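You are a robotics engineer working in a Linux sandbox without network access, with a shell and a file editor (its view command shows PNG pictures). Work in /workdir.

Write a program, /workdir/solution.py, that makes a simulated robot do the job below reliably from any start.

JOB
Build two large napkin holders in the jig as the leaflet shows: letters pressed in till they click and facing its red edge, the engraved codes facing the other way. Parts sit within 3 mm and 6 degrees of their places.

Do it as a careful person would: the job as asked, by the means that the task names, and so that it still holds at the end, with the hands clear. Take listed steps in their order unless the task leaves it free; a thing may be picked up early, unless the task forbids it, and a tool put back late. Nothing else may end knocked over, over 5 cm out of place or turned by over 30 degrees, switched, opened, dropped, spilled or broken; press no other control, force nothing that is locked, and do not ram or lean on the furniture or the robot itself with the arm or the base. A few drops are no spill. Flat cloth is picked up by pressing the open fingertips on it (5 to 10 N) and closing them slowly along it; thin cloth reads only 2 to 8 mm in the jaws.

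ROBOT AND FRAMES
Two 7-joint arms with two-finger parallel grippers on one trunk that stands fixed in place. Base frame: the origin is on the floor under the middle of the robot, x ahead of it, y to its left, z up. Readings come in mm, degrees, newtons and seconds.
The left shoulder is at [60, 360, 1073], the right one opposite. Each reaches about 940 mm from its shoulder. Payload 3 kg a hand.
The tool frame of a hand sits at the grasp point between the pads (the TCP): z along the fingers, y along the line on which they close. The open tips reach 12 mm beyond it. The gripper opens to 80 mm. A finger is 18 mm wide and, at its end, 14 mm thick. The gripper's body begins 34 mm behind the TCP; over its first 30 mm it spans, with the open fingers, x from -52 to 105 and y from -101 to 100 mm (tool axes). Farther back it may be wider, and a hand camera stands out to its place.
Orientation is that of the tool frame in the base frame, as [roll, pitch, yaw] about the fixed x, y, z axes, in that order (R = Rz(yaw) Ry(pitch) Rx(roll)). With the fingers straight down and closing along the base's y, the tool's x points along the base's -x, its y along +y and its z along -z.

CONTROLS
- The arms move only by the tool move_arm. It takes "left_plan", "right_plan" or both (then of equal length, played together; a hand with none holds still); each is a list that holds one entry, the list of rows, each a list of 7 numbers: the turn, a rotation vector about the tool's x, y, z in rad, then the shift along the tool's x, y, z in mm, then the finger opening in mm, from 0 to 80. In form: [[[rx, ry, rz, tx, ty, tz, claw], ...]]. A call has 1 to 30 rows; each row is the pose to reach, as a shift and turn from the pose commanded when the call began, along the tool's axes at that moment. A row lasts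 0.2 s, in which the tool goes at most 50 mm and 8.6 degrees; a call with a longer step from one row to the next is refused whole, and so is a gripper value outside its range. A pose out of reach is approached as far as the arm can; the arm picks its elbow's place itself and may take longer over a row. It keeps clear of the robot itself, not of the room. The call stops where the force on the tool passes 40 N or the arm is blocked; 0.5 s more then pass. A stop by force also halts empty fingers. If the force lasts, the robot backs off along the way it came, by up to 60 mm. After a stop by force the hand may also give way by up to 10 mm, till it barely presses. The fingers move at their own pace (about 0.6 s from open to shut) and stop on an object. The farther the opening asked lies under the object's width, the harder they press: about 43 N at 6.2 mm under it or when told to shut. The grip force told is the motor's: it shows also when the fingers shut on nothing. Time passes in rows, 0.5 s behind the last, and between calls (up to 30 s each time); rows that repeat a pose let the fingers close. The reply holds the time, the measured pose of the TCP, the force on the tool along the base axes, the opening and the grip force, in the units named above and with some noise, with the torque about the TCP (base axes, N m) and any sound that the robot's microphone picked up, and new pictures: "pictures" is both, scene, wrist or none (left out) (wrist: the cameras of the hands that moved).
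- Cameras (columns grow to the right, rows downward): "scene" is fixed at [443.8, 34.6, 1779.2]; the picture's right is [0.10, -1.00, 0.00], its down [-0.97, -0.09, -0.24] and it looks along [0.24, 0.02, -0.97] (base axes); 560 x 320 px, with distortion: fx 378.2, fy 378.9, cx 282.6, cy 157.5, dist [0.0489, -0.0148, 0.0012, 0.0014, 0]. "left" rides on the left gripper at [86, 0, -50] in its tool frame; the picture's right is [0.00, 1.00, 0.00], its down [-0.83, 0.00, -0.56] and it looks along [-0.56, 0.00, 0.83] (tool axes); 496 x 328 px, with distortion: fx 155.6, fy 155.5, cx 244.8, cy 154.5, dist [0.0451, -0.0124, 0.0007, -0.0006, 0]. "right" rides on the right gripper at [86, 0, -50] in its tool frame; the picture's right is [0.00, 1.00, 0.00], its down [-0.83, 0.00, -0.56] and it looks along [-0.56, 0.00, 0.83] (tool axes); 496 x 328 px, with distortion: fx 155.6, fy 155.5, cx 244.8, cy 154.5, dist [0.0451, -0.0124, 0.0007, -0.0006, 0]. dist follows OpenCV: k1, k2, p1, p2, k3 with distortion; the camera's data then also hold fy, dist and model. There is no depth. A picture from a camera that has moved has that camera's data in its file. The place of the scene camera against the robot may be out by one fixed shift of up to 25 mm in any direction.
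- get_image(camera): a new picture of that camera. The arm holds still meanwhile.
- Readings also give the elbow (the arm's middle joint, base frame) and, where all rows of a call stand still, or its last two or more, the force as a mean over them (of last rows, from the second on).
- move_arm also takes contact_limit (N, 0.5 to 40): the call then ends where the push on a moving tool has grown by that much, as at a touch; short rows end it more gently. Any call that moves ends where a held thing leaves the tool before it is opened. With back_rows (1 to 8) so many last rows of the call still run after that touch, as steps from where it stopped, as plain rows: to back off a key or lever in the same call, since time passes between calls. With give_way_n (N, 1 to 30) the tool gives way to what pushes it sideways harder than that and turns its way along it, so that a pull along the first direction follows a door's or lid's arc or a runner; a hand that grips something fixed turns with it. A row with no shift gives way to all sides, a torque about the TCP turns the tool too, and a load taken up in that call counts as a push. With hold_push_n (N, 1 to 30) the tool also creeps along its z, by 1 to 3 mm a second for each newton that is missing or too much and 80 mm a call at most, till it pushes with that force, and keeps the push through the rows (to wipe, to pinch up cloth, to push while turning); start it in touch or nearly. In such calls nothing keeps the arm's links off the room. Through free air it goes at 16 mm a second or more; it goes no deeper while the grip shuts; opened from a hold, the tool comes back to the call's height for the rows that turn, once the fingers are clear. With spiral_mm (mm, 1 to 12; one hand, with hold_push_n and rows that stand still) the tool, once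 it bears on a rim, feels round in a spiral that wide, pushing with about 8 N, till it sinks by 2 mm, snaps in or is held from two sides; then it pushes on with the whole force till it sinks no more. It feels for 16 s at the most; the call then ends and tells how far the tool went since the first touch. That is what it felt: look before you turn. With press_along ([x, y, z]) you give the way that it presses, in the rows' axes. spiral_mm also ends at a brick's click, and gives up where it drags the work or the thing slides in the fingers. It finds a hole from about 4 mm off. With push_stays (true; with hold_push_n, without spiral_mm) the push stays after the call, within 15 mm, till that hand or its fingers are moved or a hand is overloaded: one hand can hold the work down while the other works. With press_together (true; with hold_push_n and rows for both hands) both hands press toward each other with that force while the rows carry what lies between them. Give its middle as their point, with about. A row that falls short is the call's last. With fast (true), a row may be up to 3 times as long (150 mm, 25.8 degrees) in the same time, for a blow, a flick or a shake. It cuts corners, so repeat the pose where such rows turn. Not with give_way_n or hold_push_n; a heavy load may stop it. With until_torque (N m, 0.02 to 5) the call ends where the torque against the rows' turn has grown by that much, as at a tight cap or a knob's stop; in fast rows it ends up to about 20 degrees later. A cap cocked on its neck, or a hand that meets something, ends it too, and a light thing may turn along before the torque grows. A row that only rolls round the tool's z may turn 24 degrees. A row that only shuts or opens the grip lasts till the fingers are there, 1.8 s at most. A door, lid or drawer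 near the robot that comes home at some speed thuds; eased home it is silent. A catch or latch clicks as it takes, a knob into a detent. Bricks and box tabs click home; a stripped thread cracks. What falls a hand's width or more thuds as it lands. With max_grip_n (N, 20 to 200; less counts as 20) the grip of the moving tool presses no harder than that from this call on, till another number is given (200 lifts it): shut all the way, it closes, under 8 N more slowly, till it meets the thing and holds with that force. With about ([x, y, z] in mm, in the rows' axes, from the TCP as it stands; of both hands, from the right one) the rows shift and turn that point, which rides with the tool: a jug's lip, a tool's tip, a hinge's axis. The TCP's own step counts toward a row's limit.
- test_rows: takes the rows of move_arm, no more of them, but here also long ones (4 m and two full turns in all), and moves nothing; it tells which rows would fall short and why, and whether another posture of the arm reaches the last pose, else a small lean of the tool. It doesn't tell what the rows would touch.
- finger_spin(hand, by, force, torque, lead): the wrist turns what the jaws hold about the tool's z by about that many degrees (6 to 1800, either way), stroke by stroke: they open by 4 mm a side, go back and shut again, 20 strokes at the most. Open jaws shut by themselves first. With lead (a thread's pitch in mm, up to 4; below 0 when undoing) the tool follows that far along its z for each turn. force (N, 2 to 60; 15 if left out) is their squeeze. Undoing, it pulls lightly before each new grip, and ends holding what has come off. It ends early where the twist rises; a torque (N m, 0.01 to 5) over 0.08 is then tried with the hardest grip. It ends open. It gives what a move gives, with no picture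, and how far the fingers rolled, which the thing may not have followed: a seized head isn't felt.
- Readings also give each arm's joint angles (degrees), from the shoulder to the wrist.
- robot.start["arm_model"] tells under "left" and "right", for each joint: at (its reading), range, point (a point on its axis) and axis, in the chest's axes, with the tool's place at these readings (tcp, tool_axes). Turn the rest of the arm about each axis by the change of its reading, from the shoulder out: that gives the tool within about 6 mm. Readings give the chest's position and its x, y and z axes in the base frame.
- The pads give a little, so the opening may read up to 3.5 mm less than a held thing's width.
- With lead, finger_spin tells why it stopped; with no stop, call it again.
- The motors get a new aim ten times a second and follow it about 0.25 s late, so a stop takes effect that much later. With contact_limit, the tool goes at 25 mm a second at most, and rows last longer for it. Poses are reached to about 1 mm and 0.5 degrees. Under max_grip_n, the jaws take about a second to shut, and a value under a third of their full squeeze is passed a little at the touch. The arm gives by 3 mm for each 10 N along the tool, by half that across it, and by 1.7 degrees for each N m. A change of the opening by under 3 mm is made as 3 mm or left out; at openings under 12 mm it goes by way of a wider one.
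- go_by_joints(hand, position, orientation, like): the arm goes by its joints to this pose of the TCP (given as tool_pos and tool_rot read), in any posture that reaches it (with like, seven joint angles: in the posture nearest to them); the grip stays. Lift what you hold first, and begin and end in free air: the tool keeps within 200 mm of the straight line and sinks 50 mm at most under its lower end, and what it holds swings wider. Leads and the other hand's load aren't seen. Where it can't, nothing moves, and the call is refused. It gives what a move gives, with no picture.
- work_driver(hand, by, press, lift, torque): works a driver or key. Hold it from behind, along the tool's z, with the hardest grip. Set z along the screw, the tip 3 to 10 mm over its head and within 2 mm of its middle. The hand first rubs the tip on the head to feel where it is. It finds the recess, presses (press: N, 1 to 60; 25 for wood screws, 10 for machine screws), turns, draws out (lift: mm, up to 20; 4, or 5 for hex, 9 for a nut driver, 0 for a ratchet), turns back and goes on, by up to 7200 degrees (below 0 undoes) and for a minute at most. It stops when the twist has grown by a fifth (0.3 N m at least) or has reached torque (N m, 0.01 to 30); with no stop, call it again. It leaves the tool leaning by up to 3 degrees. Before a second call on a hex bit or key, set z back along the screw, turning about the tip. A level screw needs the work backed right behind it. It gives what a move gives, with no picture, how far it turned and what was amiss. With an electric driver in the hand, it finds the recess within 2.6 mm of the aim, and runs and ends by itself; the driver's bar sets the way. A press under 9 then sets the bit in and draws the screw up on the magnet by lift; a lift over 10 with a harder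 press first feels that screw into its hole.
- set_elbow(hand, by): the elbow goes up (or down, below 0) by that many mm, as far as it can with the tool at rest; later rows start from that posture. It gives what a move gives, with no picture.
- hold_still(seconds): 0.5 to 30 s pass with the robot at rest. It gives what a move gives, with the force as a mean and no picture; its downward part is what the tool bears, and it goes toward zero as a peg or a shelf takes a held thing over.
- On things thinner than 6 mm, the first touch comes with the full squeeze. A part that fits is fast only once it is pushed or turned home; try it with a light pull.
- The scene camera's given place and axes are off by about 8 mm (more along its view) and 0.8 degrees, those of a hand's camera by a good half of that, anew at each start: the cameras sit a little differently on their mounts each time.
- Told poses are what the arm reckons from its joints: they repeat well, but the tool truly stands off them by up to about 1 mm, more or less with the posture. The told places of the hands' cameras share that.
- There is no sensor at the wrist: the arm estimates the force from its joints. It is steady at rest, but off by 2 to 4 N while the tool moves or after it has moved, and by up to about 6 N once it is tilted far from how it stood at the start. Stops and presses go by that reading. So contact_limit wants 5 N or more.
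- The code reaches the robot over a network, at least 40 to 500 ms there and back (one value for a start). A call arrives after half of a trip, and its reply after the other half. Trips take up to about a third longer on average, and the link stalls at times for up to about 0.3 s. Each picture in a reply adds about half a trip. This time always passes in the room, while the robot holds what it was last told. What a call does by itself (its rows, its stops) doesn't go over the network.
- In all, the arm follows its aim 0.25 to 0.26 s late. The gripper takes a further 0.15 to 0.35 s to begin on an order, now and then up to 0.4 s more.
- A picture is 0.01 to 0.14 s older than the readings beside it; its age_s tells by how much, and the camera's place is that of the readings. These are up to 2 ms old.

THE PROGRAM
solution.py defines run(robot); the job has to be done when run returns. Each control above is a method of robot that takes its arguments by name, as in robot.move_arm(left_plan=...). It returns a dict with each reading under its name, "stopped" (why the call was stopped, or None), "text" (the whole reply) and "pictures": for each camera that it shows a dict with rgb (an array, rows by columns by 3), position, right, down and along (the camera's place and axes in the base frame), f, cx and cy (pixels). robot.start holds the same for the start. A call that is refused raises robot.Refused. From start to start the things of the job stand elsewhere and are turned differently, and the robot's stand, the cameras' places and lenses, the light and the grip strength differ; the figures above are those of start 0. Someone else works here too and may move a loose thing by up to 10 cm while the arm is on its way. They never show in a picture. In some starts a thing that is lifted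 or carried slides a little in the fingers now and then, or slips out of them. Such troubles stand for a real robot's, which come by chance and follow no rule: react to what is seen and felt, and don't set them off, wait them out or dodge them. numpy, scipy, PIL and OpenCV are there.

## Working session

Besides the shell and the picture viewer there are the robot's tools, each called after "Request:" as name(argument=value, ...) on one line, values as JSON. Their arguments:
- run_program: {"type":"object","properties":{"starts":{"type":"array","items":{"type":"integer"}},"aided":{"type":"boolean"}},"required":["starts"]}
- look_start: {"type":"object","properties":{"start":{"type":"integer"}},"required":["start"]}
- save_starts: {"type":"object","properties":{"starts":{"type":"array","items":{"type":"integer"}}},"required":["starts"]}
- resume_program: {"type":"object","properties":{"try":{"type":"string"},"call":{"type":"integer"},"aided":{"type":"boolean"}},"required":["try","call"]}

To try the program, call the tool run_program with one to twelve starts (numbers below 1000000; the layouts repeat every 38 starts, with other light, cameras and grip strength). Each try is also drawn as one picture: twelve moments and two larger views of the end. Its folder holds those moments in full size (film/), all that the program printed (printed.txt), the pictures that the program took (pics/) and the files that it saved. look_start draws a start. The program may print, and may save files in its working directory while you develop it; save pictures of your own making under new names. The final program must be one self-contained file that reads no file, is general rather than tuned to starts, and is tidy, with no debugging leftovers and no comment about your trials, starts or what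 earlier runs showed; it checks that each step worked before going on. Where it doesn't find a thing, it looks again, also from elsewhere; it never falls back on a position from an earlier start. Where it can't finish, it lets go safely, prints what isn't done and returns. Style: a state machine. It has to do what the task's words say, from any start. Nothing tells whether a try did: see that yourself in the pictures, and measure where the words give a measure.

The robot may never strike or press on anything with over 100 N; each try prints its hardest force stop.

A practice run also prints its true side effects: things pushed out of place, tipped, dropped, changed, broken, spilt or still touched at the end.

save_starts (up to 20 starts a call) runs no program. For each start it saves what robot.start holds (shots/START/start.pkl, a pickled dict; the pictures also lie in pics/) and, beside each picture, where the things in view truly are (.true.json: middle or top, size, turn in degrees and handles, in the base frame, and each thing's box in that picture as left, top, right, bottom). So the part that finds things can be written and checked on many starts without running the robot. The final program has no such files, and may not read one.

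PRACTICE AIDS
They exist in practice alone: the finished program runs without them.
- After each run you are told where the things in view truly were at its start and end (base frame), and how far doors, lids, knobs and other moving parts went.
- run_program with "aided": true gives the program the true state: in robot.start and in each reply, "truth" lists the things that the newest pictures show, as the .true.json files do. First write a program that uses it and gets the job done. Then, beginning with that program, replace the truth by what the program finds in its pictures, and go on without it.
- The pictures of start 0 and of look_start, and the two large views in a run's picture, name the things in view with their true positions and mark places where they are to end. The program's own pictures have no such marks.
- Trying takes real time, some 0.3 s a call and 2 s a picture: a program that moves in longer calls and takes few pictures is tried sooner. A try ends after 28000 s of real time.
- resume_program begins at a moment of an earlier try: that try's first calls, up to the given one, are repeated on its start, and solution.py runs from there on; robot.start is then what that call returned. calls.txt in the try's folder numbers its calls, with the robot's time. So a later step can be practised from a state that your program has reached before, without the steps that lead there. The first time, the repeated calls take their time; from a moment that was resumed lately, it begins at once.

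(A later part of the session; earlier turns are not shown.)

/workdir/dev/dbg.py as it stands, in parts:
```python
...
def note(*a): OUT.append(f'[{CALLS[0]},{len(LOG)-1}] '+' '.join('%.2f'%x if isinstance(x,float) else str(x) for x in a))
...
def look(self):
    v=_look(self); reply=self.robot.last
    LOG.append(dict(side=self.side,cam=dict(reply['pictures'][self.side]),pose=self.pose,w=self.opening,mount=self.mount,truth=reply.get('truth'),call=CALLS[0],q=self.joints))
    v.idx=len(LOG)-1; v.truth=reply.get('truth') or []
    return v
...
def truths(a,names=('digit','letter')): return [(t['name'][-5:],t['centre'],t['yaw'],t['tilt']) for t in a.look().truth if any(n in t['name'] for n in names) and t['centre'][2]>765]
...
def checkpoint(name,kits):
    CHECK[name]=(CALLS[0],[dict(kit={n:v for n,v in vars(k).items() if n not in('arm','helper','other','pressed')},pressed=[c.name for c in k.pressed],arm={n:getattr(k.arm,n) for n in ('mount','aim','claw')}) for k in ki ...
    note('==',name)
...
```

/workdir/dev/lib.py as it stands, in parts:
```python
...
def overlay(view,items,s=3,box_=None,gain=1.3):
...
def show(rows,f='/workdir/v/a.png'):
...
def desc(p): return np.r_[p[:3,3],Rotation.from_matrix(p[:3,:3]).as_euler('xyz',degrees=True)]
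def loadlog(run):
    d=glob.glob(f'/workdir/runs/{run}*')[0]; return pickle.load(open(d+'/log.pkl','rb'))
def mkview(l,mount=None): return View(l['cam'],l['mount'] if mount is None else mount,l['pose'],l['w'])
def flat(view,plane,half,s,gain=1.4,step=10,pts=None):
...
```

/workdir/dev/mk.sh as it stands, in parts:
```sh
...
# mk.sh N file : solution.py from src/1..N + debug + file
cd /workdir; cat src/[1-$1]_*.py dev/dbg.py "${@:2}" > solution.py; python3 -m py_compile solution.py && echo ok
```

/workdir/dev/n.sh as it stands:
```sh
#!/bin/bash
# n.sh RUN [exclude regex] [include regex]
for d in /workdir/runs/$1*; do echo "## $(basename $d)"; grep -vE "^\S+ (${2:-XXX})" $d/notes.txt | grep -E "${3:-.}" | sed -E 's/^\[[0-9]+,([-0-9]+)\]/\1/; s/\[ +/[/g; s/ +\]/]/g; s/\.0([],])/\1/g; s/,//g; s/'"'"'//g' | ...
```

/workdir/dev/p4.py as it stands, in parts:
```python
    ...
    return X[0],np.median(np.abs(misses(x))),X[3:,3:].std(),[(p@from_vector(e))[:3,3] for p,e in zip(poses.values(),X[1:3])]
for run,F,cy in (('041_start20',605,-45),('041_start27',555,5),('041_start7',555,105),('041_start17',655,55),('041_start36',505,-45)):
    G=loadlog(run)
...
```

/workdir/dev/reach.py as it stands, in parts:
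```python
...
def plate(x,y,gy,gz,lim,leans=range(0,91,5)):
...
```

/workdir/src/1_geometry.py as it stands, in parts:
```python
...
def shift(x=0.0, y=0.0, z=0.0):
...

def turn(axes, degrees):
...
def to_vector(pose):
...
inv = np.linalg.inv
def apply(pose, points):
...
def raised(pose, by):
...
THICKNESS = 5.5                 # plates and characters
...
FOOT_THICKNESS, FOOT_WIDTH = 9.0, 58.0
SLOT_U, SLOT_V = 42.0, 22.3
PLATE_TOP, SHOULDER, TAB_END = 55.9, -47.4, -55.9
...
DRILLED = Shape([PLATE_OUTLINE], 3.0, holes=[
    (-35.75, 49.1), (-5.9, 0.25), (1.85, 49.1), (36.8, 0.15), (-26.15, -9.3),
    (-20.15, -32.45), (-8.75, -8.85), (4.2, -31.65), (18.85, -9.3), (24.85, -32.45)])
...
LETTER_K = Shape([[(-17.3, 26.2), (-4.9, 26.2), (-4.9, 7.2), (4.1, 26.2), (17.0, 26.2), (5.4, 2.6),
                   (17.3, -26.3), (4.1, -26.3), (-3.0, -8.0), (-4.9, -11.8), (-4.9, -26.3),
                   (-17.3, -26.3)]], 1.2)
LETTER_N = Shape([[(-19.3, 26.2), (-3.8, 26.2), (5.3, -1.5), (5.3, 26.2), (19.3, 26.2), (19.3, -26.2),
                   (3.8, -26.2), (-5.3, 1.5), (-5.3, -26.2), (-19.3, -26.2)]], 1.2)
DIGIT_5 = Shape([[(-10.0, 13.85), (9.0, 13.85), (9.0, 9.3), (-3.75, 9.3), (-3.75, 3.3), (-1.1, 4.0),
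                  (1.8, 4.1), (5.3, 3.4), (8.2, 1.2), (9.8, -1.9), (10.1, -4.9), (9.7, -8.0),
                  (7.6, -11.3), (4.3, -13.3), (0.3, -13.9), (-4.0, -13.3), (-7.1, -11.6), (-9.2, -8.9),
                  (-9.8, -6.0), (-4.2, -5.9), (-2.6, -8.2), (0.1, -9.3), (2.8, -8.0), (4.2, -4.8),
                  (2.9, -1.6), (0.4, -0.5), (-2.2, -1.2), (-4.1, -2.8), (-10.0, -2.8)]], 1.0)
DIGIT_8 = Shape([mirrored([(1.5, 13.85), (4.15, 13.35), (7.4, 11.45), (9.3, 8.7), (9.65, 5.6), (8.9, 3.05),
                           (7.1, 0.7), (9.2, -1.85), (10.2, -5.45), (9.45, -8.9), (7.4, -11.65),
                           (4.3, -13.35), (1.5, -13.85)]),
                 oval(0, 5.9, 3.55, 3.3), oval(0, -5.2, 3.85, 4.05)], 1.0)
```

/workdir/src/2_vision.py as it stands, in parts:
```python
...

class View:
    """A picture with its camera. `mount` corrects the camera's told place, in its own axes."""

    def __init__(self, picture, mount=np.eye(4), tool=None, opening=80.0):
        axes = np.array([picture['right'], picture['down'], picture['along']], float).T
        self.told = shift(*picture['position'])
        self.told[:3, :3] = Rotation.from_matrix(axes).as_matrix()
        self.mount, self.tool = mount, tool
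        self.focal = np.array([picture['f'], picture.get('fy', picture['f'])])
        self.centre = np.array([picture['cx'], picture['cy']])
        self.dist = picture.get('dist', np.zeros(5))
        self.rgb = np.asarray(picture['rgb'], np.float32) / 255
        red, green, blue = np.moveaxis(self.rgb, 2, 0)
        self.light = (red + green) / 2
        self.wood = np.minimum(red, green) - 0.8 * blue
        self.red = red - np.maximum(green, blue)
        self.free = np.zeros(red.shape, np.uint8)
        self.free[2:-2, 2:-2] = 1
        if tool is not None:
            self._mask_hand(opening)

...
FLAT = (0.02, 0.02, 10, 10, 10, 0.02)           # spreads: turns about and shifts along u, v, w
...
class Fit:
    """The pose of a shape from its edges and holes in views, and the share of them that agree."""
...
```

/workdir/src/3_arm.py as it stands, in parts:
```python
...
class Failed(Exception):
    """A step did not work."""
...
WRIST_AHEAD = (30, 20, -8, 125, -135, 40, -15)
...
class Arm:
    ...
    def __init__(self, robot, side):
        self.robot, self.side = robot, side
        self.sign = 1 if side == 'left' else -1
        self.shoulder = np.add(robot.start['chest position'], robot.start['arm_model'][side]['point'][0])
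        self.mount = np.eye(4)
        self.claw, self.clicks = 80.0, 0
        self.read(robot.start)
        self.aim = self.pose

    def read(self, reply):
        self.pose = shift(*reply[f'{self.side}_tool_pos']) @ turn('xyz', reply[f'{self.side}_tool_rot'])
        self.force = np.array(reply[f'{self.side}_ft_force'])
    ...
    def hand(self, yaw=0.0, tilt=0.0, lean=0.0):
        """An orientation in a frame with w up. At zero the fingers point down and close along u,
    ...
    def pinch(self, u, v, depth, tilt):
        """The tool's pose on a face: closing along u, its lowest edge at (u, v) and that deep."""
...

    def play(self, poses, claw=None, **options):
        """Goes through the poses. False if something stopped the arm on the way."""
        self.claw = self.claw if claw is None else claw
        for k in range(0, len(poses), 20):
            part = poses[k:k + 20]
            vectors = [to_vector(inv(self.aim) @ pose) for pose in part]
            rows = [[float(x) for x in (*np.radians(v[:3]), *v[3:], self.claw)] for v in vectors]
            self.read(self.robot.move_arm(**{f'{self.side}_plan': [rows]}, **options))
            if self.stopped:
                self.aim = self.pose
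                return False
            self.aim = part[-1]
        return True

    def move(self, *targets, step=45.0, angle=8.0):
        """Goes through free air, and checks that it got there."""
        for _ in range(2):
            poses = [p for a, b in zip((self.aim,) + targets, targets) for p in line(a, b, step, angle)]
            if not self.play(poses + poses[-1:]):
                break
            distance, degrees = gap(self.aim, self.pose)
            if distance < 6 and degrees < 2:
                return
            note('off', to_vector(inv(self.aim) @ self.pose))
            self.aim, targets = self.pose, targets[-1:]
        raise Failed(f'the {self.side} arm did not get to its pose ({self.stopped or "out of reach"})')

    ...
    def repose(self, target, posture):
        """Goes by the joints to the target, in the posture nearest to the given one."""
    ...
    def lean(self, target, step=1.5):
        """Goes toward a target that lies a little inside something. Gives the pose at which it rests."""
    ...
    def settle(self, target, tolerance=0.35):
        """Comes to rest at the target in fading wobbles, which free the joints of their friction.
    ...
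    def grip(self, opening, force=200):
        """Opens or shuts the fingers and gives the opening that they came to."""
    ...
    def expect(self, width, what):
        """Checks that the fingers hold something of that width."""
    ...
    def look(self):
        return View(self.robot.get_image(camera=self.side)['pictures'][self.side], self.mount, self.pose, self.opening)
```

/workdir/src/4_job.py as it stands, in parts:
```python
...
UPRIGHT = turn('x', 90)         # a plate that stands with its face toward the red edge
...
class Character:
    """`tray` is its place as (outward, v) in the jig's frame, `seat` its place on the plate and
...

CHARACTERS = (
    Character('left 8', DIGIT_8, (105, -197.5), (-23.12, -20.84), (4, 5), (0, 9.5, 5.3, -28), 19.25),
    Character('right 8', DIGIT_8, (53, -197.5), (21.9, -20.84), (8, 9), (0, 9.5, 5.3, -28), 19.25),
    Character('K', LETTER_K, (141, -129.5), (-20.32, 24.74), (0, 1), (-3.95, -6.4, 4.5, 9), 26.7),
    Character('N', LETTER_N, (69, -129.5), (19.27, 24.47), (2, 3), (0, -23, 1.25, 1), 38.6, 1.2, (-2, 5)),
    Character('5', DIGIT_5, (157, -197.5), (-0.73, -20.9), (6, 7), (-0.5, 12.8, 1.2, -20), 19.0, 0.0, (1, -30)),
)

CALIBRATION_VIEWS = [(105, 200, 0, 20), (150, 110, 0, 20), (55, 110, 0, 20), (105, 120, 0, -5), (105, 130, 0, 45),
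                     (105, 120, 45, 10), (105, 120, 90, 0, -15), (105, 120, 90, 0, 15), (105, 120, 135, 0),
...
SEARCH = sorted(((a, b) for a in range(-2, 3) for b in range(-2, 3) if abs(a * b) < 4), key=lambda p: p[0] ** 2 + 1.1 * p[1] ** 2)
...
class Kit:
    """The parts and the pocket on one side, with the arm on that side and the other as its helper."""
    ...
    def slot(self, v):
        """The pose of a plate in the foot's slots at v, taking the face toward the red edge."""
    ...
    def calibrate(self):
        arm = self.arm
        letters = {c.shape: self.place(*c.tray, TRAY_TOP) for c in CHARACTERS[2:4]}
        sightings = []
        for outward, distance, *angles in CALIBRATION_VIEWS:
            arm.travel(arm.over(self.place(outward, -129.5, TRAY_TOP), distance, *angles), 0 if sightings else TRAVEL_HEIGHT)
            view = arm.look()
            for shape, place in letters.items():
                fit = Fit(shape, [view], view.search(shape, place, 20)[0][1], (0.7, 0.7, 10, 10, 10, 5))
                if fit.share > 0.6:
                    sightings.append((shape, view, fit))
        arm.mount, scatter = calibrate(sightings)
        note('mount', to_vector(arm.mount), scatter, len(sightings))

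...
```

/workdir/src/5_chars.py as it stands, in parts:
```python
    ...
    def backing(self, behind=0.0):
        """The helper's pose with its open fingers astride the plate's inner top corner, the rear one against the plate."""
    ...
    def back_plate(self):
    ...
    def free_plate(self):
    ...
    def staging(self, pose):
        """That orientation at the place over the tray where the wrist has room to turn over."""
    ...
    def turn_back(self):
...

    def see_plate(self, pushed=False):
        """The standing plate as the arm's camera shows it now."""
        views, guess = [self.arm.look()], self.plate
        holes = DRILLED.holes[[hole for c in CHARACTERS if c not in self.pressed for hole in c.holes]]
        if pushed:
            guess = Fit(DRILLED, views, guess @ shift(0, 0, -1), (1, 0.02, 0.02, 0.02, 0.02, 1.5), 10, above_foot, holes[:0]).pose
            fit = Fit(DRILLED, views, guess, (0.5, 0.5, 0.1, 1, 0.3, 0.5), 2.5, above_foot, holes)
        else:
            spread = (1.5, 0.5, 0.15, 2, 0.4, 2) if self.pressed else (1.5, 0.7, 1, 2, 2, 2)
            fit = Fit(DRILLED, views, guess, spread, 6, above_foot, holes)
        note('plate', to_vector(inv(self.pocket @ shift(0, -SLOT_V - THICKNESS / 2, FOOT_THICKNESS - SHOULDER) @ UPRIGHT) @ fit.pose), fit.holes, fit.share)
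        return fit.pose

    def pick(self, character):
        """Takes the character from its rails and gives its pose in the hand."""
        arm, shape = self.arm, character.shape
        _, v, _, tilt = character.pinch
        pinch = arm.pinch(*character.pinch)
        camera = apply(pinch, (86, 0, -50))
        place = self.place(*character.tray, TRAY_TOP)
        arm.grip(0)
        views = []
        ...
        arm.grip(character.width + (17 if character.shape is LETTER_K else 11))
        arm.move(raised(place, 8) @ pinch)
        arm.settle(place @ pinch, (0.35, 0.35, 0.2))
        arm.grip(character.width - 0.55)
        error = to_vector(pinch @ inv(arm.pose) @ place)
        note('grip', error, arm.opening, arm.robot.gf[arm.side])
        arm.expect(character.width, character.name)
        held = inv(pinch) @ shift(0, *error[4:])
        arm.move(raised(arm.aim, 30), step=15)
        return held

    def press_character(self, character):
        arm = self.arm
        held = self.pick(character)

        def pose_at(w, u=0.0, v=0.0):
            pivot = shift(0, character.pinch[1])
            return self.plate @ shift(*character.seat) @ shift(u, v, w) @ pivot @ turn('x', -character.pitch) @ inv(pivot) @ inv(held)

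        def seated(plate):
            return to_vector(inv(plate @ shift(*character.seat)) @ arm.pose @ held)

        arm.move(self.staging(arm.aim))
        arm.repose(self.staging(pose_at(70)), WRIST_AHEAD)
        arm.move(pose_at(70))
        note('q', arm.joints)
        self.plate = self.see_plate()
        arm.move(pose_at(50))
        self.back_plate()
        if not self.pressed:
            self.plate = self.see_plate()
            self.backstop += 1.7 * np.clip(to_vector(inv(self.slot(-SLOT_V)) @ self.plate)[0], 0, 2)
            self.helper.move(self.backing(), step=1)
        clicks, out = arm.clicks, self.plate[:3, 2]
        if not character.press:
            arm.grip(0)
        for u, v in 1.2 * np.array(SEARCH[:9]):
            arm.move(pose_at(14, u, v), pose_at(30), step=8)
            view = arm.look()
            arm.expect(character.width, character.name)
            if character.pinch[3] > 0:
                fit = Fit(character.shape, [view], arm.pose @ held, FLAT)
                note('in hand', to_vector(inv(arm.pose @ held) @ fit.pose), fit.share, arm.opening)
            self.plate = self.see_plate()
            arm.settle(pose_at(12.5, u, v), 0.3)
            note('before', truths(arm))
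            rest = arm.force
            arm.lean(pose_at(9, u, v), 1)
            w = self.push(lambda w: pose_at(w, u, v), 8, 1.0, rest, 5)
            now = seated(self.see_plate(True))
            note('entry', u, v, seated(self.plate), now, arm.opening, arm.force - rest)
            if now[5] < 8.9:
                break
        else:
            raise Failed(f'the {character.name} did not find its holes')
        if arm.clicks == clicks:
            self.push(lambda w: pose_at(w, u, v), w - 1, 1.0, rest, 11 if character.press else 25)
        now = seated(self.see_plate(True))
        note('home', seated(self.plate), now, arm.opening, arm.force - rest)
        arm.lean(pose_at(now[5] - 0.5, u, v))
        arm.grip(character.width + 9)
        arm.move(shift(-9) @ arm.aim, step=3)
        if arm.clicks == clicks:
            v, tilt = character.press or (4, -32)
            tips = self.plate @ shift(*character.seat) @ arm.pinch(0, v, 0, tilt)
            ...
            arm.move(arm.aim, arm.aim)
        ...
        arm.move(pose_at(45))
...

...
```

```bash
cd /workdir; python3 - <<'E'
exec(open('/workdir/dev/lib.py').read())
G=loadlog('041_start20')
for i,l in enumerate(G[:15]): print(i,l['side'],desc(l['pose']).round(),to_vector(l['mount']).round(1))
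E
sed -i "s/041_start/052_start/g; s/,('052_start36',505,-45)//" dev/p4.py; python3 dev/p4.py
```

```text
0 left [ 560.   59. 1000.  180.  -25.    0.] [0. 0. 0. 0. 0. 0.]
1 left [671.  25. 880. 180.   0.  -0.] [0. 0. 0. 0. 0. 0.]
2 left [676.  24. 762. 180.   0.  -0.] [0. 0. 0. 0. 0. 0.]
3 left [676.  25. 777. 180.   0.  -0.] [0. 0. 0. 0. 0. 0.]
4 left [676.  23. 852. 180.   0.  -0.] [0. 0. 0. 0. 0. 0.]
5 left [596.  24. 852. 180.   0.  -0.] [0. 0. 0. 0. 0. 0.]
6 left [676.  24. 852. 180.   0.  -0.] [0. 0. 0. 0. 0. 0.]
7 left [676.  24. 852. 180.   0.  -0.] [0. 0. 0. 0. 0. 0.]
8 left [676. -76. 852. 180.   0.  -0.] [0. 0. 0. 0. 0. 0.]
9 left [676.  24. 852. 180.   0.  -0.] [0. 0. 0. 0. 0. 0.]
10 left [676.  24. 852. 180.   0.  -0.] [0. 0. 0. 0. 0. 0.]
11 left [676.  24. 852. 180.   0.  -0.] [0. 0. 0. 0. 0. 0.]
12 left [ 716.   24.  893. -180.  -35.   -0.] [0. 0. 0. 0. 0. 0.]
13 left [ 716.  -76.  892. -180.  -35.   -0.] [0. 0. 0. 0. 0. 0.]
14 left [715.  24. 892. 180. -35.   0.] [0. 0. 0. 0. 0. 0.]
052_start20 left cam-tcp base [ 0.97 -0.48  0.93] [0.22 0.18 0.18]
    cam [ 0.21 -0.37 -0.23  0.57 -0.15 -7.  ] view err 0.13 rigid scatter 0.154 [ 1.2  -0.95  0.16] [ 0.92 -0.8   0.26]
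    tcp [ 0.14 -0.37 -0.26  0.67 -0.05 -7.32] view err 0.13 rigid scatter 0.179 [ 0.05 -0.44 -0.48] [-0.13 -0.3  -0.37]
052_start27 left cam-tcp base [-0.51 -0.55  0.79] [0.19 0.28 0.32]
    cam [-0.14  0.07  0.01  2.91 -2.79  3.4 ] view err 0.27 rigid scatter 0.230 [-0.97 -0.45  1.46] [-1.   -0.23  1.43]
    tcp [-0.21 -0.01  0.06  3.13 -2.74  2.9 ] view err 0.16 rigid scatter 0.178 [-0.58 -0.04  1.12] [-0.81  0.2   1.22]
052_start27 right cam-tcp base [0.76 0.52 0.28] [0.16 0.22 0.21]
    cam [  0.3    0.25   0.67  -1.83   0.76 -11.54] view err 0.12 rigid scatter 0.144 [0.89 0.16 0.65] [0.77 0.31 0.79]
    tcp [  0.24   0.21   0.61  -1.82   0.78 -11.71] view err 0.09 rigid scatter 0.126 [-0.08 -0.59  0.57] [-0.14 -0.42  0.57]
052_start7 left cam-tcp base [-0.44  0.92  0.89] [0.23 0.27 0.13]
    cam [ 0.49  0.17  0.25  0.88 -4.66  4.44] view err 0.14 rigid scatter 0.198 [0.23 0.26 0.66] [-0.    0.37  0.72]
    tcp [ 0.43  0.2   0.11  0.98 -4.6   4.26] view err 0.14 rigid scatter 0.202 [ 0.51 -0.67 -0.08] [ 0.41 -0.56  0.02]
052_start17 left cam-tcp base [-0.61 -0.6   0.87] [0.13 0.23 0.19]
    cam [-0.12 -0.22 -0.33  0.41 -2.47  3.16] view err 0.30 rigid scatter 0.237 [-0.57 -0.17  1.4 ] [-0.75 -0.05  1.46]
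    tcp [-0.19 -0.2  -0.3   0.28 -2.4   2.88] view err 0.26 rigid scatter 0.225 [-0.25  0.53  0.77] [-0.46  0.61  0.8 ]
```

```bash
cd /workdir; W=200 dev/n.sh 055 'settle' 'plate' | sed -n '14,40p'; python3 - <<'E'
exec(open('/workdir/dev/lib.py').read())
G=loadlog('055')
for i in (27,28,29,30,32,33,42,43,44):
    print(i,[(t['name'][6:12],t['centre'],t['yaw'],t['tilt']) for t in G[i]['truth'] if t['centre'][0]>760 and t['centre'][1]>0])
show([[overlay(mkview(G[i]),[],1,gain=1.5)[:300,60:440] for i in (28,30,43)]])
E
```

```text
19 plate [-0.56 -0.27 -0.19 0.71 1.66 -0.82] 6 0.56
21 plate [-0.24 -0.22 -0.15 0.45 1.27 -0.38] 4 0.59
23 plate [-0.27 -0.13 -0.25 0.52 1.22 -0.63] 5 0.59
27 plate [0.29 -0.24 0.22 0.38 1.18 -1.28] 5 0.95
28 plate [0.89 -0.71 0.1 0.25 1.35 -0.88] 4 0.58
30 plate [-2.17 -0.83 -0.07 0.15 1.5 -1.91] 3 0.57
31 plate [0.59 -1.11 0.13 -0.13 1.28 -0.69] 4 0.60
33 plate [-2. -0.73 -0.01 -0.54 1.32 -1.66] 3 0.60
34 plate [0.8 -1.27 0.05 -0.37 1.33 -0.86] 4 0.58
36 plate [-2.27 -0.87 -0.07 0.04 1.32 -1.89] 3 0.58
37 plate [0.6 -1.06 0.11 -0.01 1.36 -0.54] 4 0.56
39 plate [-2.64 -0.75 -0.06 0.06 1.69 -2.26] 3 0.57
40 plate [0.63 -1.01 0.06 -0.22 1.44 -0.41] 4 0.59
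42 plate [-1.88 -0.91 -0.1 0.2 1.15 -1.83] 4 0.56
43 plate [-4.31 -0.64 -0.12 0.21 1.19 -3.15] 4 0.56
44 plate [-1.97 -0.67 -0.05 -0.01 1.14 -1.59] 3 0.57
46 plate [-2.05 -0.35 0.11 -0.11 1.23 -1.15] 4 0.58
48 plate [-1.6 -0.5 0.11 0.21 1.14 -0.7] 3 0.57
50 plate [-0.78 -0.49 0.14 0.18 1.13 -0.85] 4 0.56
52 plate [-0.47 -0.17 0.24 0.27 1.39 -0.19] 4 0.56
54 plate [-0.32 -0.33 0.29 0.02 1.55 -0.04] 4 0.56
56 plate [-0.37 -0.23 0.26 0.17 1.43 -0.2] 4 0.57
58 plate [-0.01 -0.02 0.29 0.03 1.7 0.08] 4 0.57
60 plate [-0.74 -0.18 0.22 0.37 1.52 -0.07] 4 0.57
27 [('slotte', [806.0, 49.0, 753.0], -90.0, 0), ('drille', [783.0, 49.0, 805.0], -90.0, 90)]
28 [('slotte', [806.0, 49.0, 753.0], -90.0, 0), ('drille', [783.0, 49.0, 806.0], -90.0, 90)]
29 [('slotte', [805.0, 50.0, 753.0], -90.0, 0), ('drille', [783.0, 50.0, 805.0], -90.0, 90), ('letter', [775.0, 70.0, 830.0], -91.0, 90)]
30 [('slotte', [805.0, 50.0, 753.0], -90.0, 0), ('drille', [784.0, 50.0, 806.0], -91.0, 88), ('letter', [778.0, 70.0, 830.0], -91.0, 88)]
32 [('slotte', [805.0, 50.0, 753.0], -90.0, 0), ('drille', [783.0, 50.0, 805.0], -91.0, 90), ('letter', [774.0, 71.0, 830.0], -91.0, 88)]
33 [('slotte', [805.0, 50.0, 754.0], -90.0, 0), ('drille', [784.0, 50.0, 806.0], -91.0, 88), ('letter', [778.0, 71.0, 830.0], -91.0, 88)]
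42 [('slotte', [805.0, 50.0, 753.0], -90.0, 0), ('drille', [784.0, 49.0, 806.0], -91.0, 89), ('letter', [780.0, 70.0, 830.0], -91.0, 86)]
43 [('slotte', [805.0, 50.0, 753.0], -91.0, 0), ('drille', [786.0, 49.0, 806.0], -91.0, 87), ('letter', [784.0, 70.0, 830.0], -91.0, 87)]
44 [('slotte', [805.0, 50.0, 753.0], -90.0, 0), ('drille', [784.0, 50.0, 806.0], -91.0, 89), ('letter', [781.0, 70.0, 830.0], -91.0, 88)]
```

View /workdir/v/a.png

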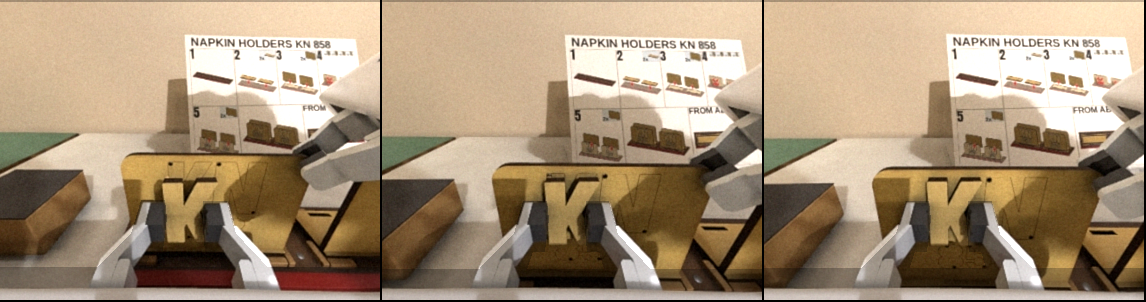

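```bash
cd /workdir; python3 - <<'E'
p='src/2_vision.py'; s=open(p).read()
old=s[s.index('class View:'):s.index("        self.focal = ")]
new='''def camera_pose(picture):
    pose = shift(*picture['position'])
    pose[:3, :3] = Rotation.from_matrix(np.array([picture['right'], picture['down'], picture['along']], float).T).as_matrix()
    return pose


class View:
    """A picture with its camera's told pose, which `mount` corrects in the camera's own axes."""

    def __init__(self, picture, told, mount=np.eye(4), tool=None, opening=80.0):
        self.told, self.mount, self.tool = told, mount, tool
'''
open(p,'w').write(s.replace(old,new))
p='src/3_arm.py'; s=open(p).read()
s=s.replace("        self.aim = self.pose\n\n    def read","        self.aim = self.pose\n        self.camera = inv(self.pose) @ camera_pose(robot.start['pictures'][side])\n\n    def read")
s=s.replace("        return View(self.robot.get_image(camera=self.side)['pictures'][self.side], self.mount, self.pose, self.opening)",
"        picture = self.robot.get_image(camera=self.side)['pictures'][self.side]\n        return View(picture, self.pose @ self.camera, self.mount, self.pose, self.opening)")
old=s[s.index("    def play("):s.index("    def move(")]
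new='''    def play(self, poses, claw=None, **options):
        """Goes through the poses, with one opening or one for each. False if something stopped the arm."""
        claws = np.broadcast_to(self.claw if claw is None else claw, len(poses))
        for k in range(0, len(poses), 20):
            part = poses[k:k + 20]
            vectors = [to_vector(inv(self.aim) @ pose) for pose in part]
            rows = [[float(x) for x in (*np.radians(v[:3]), *v[3:], c)] for v, c in zip(vectors, claws[k:])]
            self.claw = rows[-1][-1]
            self.read(self.robot.move_arm(**{f'{self.side}_plan': [rows]}, **options))
            if self.stopped:
                self.aim = self.pose
                return False
            self.aim = part[-1]
        return True

'''
open(p,'w').write(s.replace(old,new))
p='dev/dbg.py'; s=open(p).read()
s=s.replace("mount=self.mount,truth","mount=self.mount,told=v.told,truth").replace("('mount','aim','claw')","('mount','aim','claw','camera')")
open(p,'w').write(s)
p='dev/lib.py'; s=open(p).read()
s=s.replace("View(l['cam'],l['mount']","View(l['cam'],l.get('told',camera_pose(l['cam'])),l['mount']")
open(p,'w').write(s)

p='src/4_job.py'; s=open(p).read()
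old=s[s.index("CHARACTERS = ("):s.index("CALIBRATION_VIEWS")]
new='''CHARACTERS = (
    Character('left 8', DIGIT_8, (105, -197.5), (-23.12, -20.84), (4, 5), (0, 9.5, 5.0, -28), 19.25),
    Character('right 8', DIGIT_8, (53, -197.5), (21.9, -20.84), (8, 9), (0, 9.5, 5.0, -28), 19.25),
    Character('5', DIGIT_5, (157, -197.5), (-0.73, -20.9), (6, 7), (-0.5, 12.6, 1.4, -28), 18.8, 0.0, (2, -28)),
    Character('K', LETTER_K, (141, -129.5), (-20.32, 24.74), (0, 1), (-3.95, -6.4, 4.5, 9), 26.7),
    Character('N', LETTER_N, (69, -129.5), (19.27, 24.47), (2, 3), (0, -20, 1.8, 1), 38.55, 1.2, (-2, 5)),
)

'''
s=s.replace(old,new).replace("CHARACTERS[2:4]","CHARACTERS[3:]")
open(p,'w').write(s)

p='src/5_chars.py'; s=open(p).read()
old=s[s.index("    def see_plate("):s.index("    def pick(")]
new='''    def see_plate(self, view, pushed=False):
        """The standing plate as this view of the arm's camera shows it."""
        views, guess = [view], self.plate
        holes = DRILLED.holes[[hole for c in CHARACTERS if c not in self.pressed for hole in c.holes]]
        if pushed:
            guess = Fit(DRILLED, views, guess @ shift(0, 0, -1), (1, 0.02, 0.02, 0.02, 0.02, 1.5), 10, above_foot, holes[:0]).pose
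            fit = Fit(DRILLED, views, guess, (0.5, 0.5, 0.1, 1, 0.3, 0.5), 2.5, above_foot, holes)
        else:
            spread = (1.5, 0.5, 0.15, 2, 0.4, 2) if self.pressed else (1.5, 0.7, 1, 2, 2, 2)
            fit = Fit(DRILLED, views, guess, spread, 6, above_foot, holes)
        note('plate', to_vector(inv(self.pocket @ shift(0, -SLOT_V - THICKNESS / 2, FOOT_THICKNESS - SHOULDER) @ UPRIGHT) @ fit.pose), fit.holes, fit.share)
        return fit.pose

    def in_hand(self, character, held, view):
        """How far the view shows the held character off its pose in the hand."""
        pose = self.arm.pose @ held
        if character.pinch[3] > 0:
            fit = Fit(character.shape, [view], pose, FLAT, 6)
        else:
            fit = Fit(character.shape, [view], pose, (0.02,) * 5 + (3,), 4, lambda points, along: (points[:, 1] > 10) & (along[:, 0] > 0.5))
        return to_vector(inv(pose) @ fit.pose), fit.share

'''
s=s.replace(old,new)
s=s.replace("        arm.move(raised(arm.aim, 30), step=15)\n        return held","        note('in hand', *self.in_hand(character, held, arm.look()))\n        arm.move(raised(arm.aim, 30), step=15)\n        note('in hand', *self.in_hand(character, held, arm.look()))\n        return held")
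old=s[s.index("    def press_character("):]
new='''    def press_character(self, character):
        arm = self.arm
        held = self.pick(character)
        digit = character.pinch[3] < 0
        bias = self.bias.get(digit, np.zeros(3))

        def pose_at(w, u=0.0, v=0.0):
            pivot = shift(0, character.pinch[1])
            return self.plate @ shift(*character.seat) @ shift(*bias + (u, v, w)) @ pivot @ turn('x', -character.pitch) @ inv(pivot) @ inv(held)

        def seated(plate):
            return apply(inv(plate @ shift(*character.seat)) @ arm.pose @ held, (0, character.pinch[1], 0)) - (0, character.pinch[1], 0) - bias

        def pushed():
            view = arm.look()
            now = seated(self.see_plate(view, True))
            h = self.helper
            h.play([h.aim])
            note('  now', seated(self.plate), now, arm.opening, arm.force - rest, 'hand', self.in_hand(character, held, view)[0][3:], 'helper', (h.pose - h0)[:3, 3], h.opening, h.force - f0)
            return now

        arm.move(self.staging(arm.aim))
        arm.repose(self.staging(pose_at(70)), WRIST_AHEAD)
        arm.move(pose_at(70))
        note('q', arm.joints)
        view = arm.look()
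        note('in hand', *self.in_hand(character, held, view))
        self.plate = self.see_plate(view)
        arm.move(pose_at(50))
        self.back_plate()
        if not self.pressed:
            self.plate = self.see_plate(arm.look())
            self.backstop += 1.7 * np.clip(to_vector(inv(self.slot(-SLOT_V)) @ self.plate)[0], 0, 2)
            self.helper.move(self.backing(), step=1)
        h0, f0 = self.helper.pose, self.helper.force
        clicks, out = arm.clicks, self.plate[:3, 2]
        goal = max(6.5, THICKNESS + character.pinch[2] if character.press else 0)
        arm.grip(0, 20)
        for u, v in 1.5 * np.array(SEARCH[:5]):
            arm.move(pose_at(14, u, v), pose_at(30), step=8)
            view = arm.look()
            arm.expect(character.width, character.name)
            note('in hand', *self.in_hand(character, held, view), arm.opening)
            self.plate = self.see_plate(view)
            arm.settle(pose_at(12.5, u, v), 0.3)
            note('before', u, v, bias, truths(arm)[-1:])
            rest = arm.force
            arm.lean(pose_at(8.5, u, v), 1)
            if seated(self.plate)[2] < 9.4:
                arm.lean(pose_at(goal - 1.5, u, v), 1)
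            now = pushed()
            if now[2] > goal + 0.6:
                deep = min(seated(self.plate)[2] - 1.5, 8)
                arm.play([pose_at(deep - k / 8, u + r * np.cos(k), v + r * np.sin(k)) for k, r in enumerate(np.r_[[1.2] * 8, 1, 0.8, 0.6, 0.4, 0, 0])])
                arm.lean(pose_at(max(goal, seated(self.plate)[2]) - 1.5, u, v), 1)
                now = pushed()
            if now[2] < goal + 0.9:
                break
        else:
            raise Failed(f'the {character.name} did not find its holes')
        if not character.press:
            learnt = bias + now - (0, 0, goal)
            self.bias[digit] = (bias + learnt) / 2 if digit in self.bias else learnt
            arm.grip(0)
            self.push(lambda w: pose_at(w, u, v), goal - 2.5, 1.5, rest, 28)
            pushed()
            arm.lean(pose_at(goal - 1.5, u, v))
        if arm.clicks == clicks:
            v, tilt = character.press or (2, character.pinch[3])
            tips = self.plate @ shift(*character.seat) @ shift(*bias) @ arm.pinch(0, v, 0, tilt)
            clear, wide = shift(*12 * out) @ tips, character.width + 9
            back = shift(*(12 - (goal - 1.5 - character.pinch[2])) * out) @ arm.aim
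            t = arm.robot.t
            arm.play([arm.aim, back, clear, clear, clear, shift(*8 * out) @ tips, shift(*6 * out) @ tips], [wide] * 4 + [0] * 3, max_grip_n=200)
            note('hung', arm.robot.t - t, arm.opening, truths(arm)[-1:])
            self.push(lambda w: shift(*w * out) @ tips, 4.5, 1.5, rest, 32)
            pushed()
            arm.move(clear, step=4)
        else:
            arm.grip(character.width + 9)
            arm.move(shift(*9 * out) @ arm.aim, step=3)
        arm.move(pose_at(45))
        self.free_plate()
        arm.move(pose_at(70))
        note('end', truths(arm), arm.clicks - clicks)
        self.turn_back()
        if arm.clicks == clicks:
            note('NO CLICK', character.name)
        self.pressed.append(character)

    def push(self, pose_at, start, step, rest, limit):
        """Goes toward the plate step by step, till a click or that force. Gives the last step's w."""
        arm = self.arm
        clicks, trace = arm.clicks, []
        for w in np.arange(start, -25, -step):
            moved = arm.play([pose_at(w)] * 3)
            trace.append('%.0f' % (rest - arm.force)[0])
            if not moved or arm.clicks > clicks or (rest - arm.force)[0] > limit:
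                break
        note('push', *trace, 'w', w, 'click' * (arm.clicks > clicks), arm.stopped or '')
        return w
'''
open(p,'w').write(s.replace(old,new))
E
cat > dev/soft.py <<'E'
_pc=Kit.press_character
def pc(self,c):
    try: _pc(self,c)
    except Failed as e:
        note('CHAR FAILED',c.name,e); a=self.arm; a.aim=a.pose; a.move(shift(-20,0,20)@a.aim); a.grip(60); a.move(shift(-30,0,30)@a.aim)
        if self.helper.pose[2,3]<900: self.free_plate()
        self.turn_back()
Kit.press_character=pc
E
echo "" > dev/s.py; dev/mk.sh 5 dev/s.py dev/soft.py dev/all.py
```

```text
ok
```

Request:
run_program(starts=[20,27,36], aided=true)

```text
start 20: the program ran to its end; ended at 708 s after 393 calls; force stops 1, the hardest at 40 N; side effects: none; picture: runs/057_start20/film.png
truly, at the start (base frame, mm): large slotted foot middle [605.0, 270.0, 758.0], turned -90.0 degrees; large engraved plate middle [695.0, 270.0, 804.0], turned -90.0 degrees; large drilled plate middle [828.0, 270.0, 797.0], turned -90.0 degrees; large slotted foot middle [605.0, -360.0, 758.0], turned -90.0 degrees; large engraved plate middle [695.0, -360.0, 804.0], turned -90.0 degrees; large drilled plate middle [828.0, -360.0, 797.0], turned -90.0 degrees; large letter k middle [676.0, 96.0, 755.0], turned -90.0 degrees; large letter n middle [676.0, 24.0, 755.0], turned -90.0 degrees; large digit eight middle [608.0, 60.0, 755.0], turned -90.0 degrees; large digit five middle [608.0, 112.0, 755.0], turned -90.0 degrees; large digit eight middle [608.0, 8.0, 755.0], turned -90.0 degrees; large letter k middle [676.0, -186.0, 755.0], turned -90.0 degrees; large letter n middle [676.0, -114.0, 755.0], turned -90.0 degrees; large digit eight middle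 [608.0, -98.0, 755.0], turned -90.0 degrees; large digit five middle [608.0, -202.0, 755.0], turned -90.0 degrees; large digit eight middle [608.0, -150.0, 755.0], turned -90.0 degrees
truly, at the end (base frame, mm): large slotted foot middle [805.0, 51.0, 753.0], turned -90.0 degrees; large engraved plate middle [695.0, 270.0, 804.0], turned -90.0 degrees; large drilled plate middle [783.0, -140.0, 805.0], turned -90.0 degrees; large slotted foot middle [805.0, -140.0, 753.0], turned -90.0 degrees; large engraved plate middle [695.0, -360.0, 804.0], turned -90.0 degrees; large drilled plate middle [782.0, 51.0, 806.0], turned -90.0 degrees; large letter k middle [676.0, 96.0, 755.0], turned -90.0 degrees; large letter n middle [676.0, 24.0, 755.0], turned -90.0 degrees; large digit eight middle [779.0, 74.0, 785.0], turned -90.0 degrees; large digit five middle [608.0, 112.0, 755.0], turned -90.0 degrees; large digit eight middle [732.0, 33.0, 745.0], turned -116.0 degrees; large letter k middle [676.0, -186.0, 755.0], turned -90.0 degrees; large letter n middle [676.0, -114.0, 755.0], turned -90.0 degrees; large digit eight middle [608.0, -98.0, 755.0], turned -90.0 degrees; large digit five middle [608.0, -202.0, 755.0], turned -90.0 degrees; large digit eight middle [608.0, -150.0, 755.0], turned -90.0 degrees
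[393,87]   ! move_arm stopped in row 2 (right hand): the force on the tool passed its limit at 40 N (the readings are from after the stop) (hand on the other arm); the commanded pose is now the measur
[393,87] MOVE FAILED target [ 712.2   28.8  842.7 -179.9  -61.7   -0.3] at [716.3  28.4 837.8 180.  -62.   -0.3] q [  37.7   43.8  -10.3   97.4 -124.8   27.5  -30.4]
[393,87] FAILED the left arm did not get to its pose (stopped in row 2 (right hand): the force on the tool passed its limit at 40 N (the readings are from after the stop) (hand on the other arm); the

start 27: the program ran to its end; ended at 1355 s after 815 calls; force stops 0; side effects: none; picture: runs/057_start27/film.png
truly, at the start (base frame, mm): large slotted foot middle [555.0, 320.0, 758.0], turned -90.0 degrees; large engraved plate middle [645.0, 320.0, 804.0], turned -90.0 degrees; large drilled plate middle [778.0, 320.0, 797.0], turned -90.0 degrees; large slotted foot middle [555.0, -310.0, 758.0], turned -90.0 degrees; large engraved plate middle [645.0, -310.0, 804.0], turned -90.0 degrees; large drilled plate middle [777.0, -310.0, 797.0], turned -90.0 degrees; large letter k middle [626.0, 146.0, 755.0], turned -90.0 degrees; large letter n middle [626.0, 74.0, 755.0], turned -90.0 degrees; large digit eight middle [558.0, 110.0, 755.0], turned -90.0 degrees; large digit five middle [558.0, 162.0, 755.0], turned -90.0 degrees; large digit eight middle [558.0, 58.0, 755.0], turned -90.0 degrees; large letter k middle [626.0, -136.0, 755.0], turned -90.0 degrees; large letter n middle [626.0, -64.0, 755.0], turned -90.0 degrees; large digit eight middle [558.0, -48.0, 755.0], turned -90.0 degrees; large digit five middle [558.0, -152.0, 755.0], turned -90.0 degrees; large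 digit eight middle [558.0, -100.0, 755.0], turned -90.0 degrees
truly, at the end (base frame, mm): large slotted foot middle [755.0, 100.0, 753.0], turned -90.0 degrees; large engraved plate middle [777.0, 100.0, 806.0], turned 90.0 degrees; large drilled plate middle [733.0, -90.0, 805.0], turned -89.0 degrees; large slotted foot middle [755.0, -90.0, 753.0], turned -90.0 degrees; large engraved plate middle [645.0, -310.0, 804.0], turned -90.0 degrees; large drilled plate middle [729.0, 100.0, 806.0], turned -90.0 degrees; large letter k middle [724.0, 121.0, 830.0], turned -90.0 degrees; large letter n middle [724.0, 81.0, 830.0], turned -90.0 degrees; large digit eight middle [727.0, 124.0, 785.0], turned -90.0 degrees; large digit five middle [645.0, 2.0, 745.0], turned -21.0 degrees; large digit eight middle [727.0, 79.0, 785.0], turned -90.0 degrees; large letter k middle [729.0, -69.0, 830.0], turned -89.0 degrees; large letter n middle [730.0, -109.0, 830.0], turned -89.0 degrees; large digit eight middle [730.0, -112.0, 785.0], turned -89.0 degrees; large digit five middle [729.0, -89.0, 785.0], turned -89.0 degrees; large digit eight middle [729.0, -67.0, 785.0], turned -89.0 degrees
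[815,158] off [ -2.51   2.44 -20.56  -5.39  -6.03   1.29]
[815,158] MOVE FAILED target [ 643.95 -240.06  930.    179.28   35.31   89.6 ] at [ 637.9 -245.2  932.  -169.8   31.1  113.9] q [ 163.6  -28.  -139.7  109.3  -52.2   71.6  118.9]
[815,158] FAILED the right arm did not get to its pose (out of reach)

start 36: the program ran to its end; ended at 881 s after 492 calls; force stops 1, the hardest at 40 N; side effects: none; picture: runs/057_start36/film.png
truly, at the start (base frame, mm): large slotted foot middle [505.0, 270.0, 758.0], turned -90.0 degrees; large engraved plate middle [595.0, 270.0, 804.0], turned -90.0 degrees; large drilled plate middle [728.0, 270.0, 797.0], turned -90.0 degrees; large slotted foot middle [505.0, -360.0, 758.0], turned -90.0 degrees; large engraved plate middle [595.0, -360.0, 804.0], turned -90.0 degrees; large drilled plate middle [728.0, -360.0, 797.0], turned -90.0 degrees; large letter k middle [576.0, 96.0, 755.0], turned -90.0 degrees; large letter n middle [576.0, 24.0, 755.0], turned -90.0 degrees; large digit eight middle [508.0, 60.0, 755.0], turned -90.0 degrees; large digit five middle [508.0, 112.0, 755.0], turned -90.0 degrees; large digit eight middle [508.0, 8.0, 755.0], turned -90.0 degrees; large letter k middle [576.0, -186.0, 755.0], turned -90.0 degrees; large letter n middle [576.0, -114.0, 755.0], turned -90.0 degrees; large digit eight middle [508.0, -98.0, 755.0], turned -90.0 degrees; large digit five middle [508.0, -202.0, 755.0], turned -90.0 degrees; large digit eight middle [508.0, -150.0, 755.0], turned -90.0 degrees
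truly, at the end (base frame, mm): large slotted foot middle [705.0, 50.0, 753.0], turned -90.0 degrees; large engraved plate middle [595.0, 270.0, 804.0], turned -90.0 degrees; large drilled plate middle [683.0, -140.0, 805.0], turned -90.0 degrees; large slotted foot middle [705.0, -140.0, 753.0], turned -90.0 degrees; large drilled plate middle [719.0, 59.0, 761.0], turned -88.0 degrees; large letter k middle [630.0, 20.0, 748.0], turned 11.0 degrees; large letter n middle [575.0, 25.0, 755.0], turned -90.0 degrees; large digit eight middle [698.0, 81.0, 764.0], turned -88.0 degrees; large digit five middle [699.0, 59.0, 764.0], turned -89.0 degrees; large digit eight middle [699.0, 36.0, 764.0], turned -88.0 degrees; large letter k middle [576.0, -186.0, 755.0], turned -90.0 degrees; large letter n middle [576.0, -114.0, 755.0], turned -90.0 degrees; large digit eight middle [508.0, -98.0, 755.0], turned -90.0 degrees; large digit five middle [508.0, -202.0, 755.0], turned -90.0 degrees; large digit eight middle [508.0, -150.0, 755.0], turned -90.0 degrees; napkin holder leaflet middle [949.0, -12.0, 873.0], turned -97.0 degrees
[492,107]   ! move_arm stopped in row 2 (right hand): the force on the tool passed its limit at 40 N (the readings are from after the stop); the commanded pose is now the measured one
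[492,107] MOVE FAILED target [617.   74.  881.2   1.6 -81.2 177.3] at [ 632.9   76.9  865.2   -2.4  -81.8 -178.6] q [  55.3   40.5  -17.7  124.8 -137.6   78.8   -2.5]
[492,107] FAILED the left arm did not get to its pose (stopped in row 2 (right hand): the force on the tool passed its limit at 40 N (the readings are from after the stop); the commanded pose is now t
```

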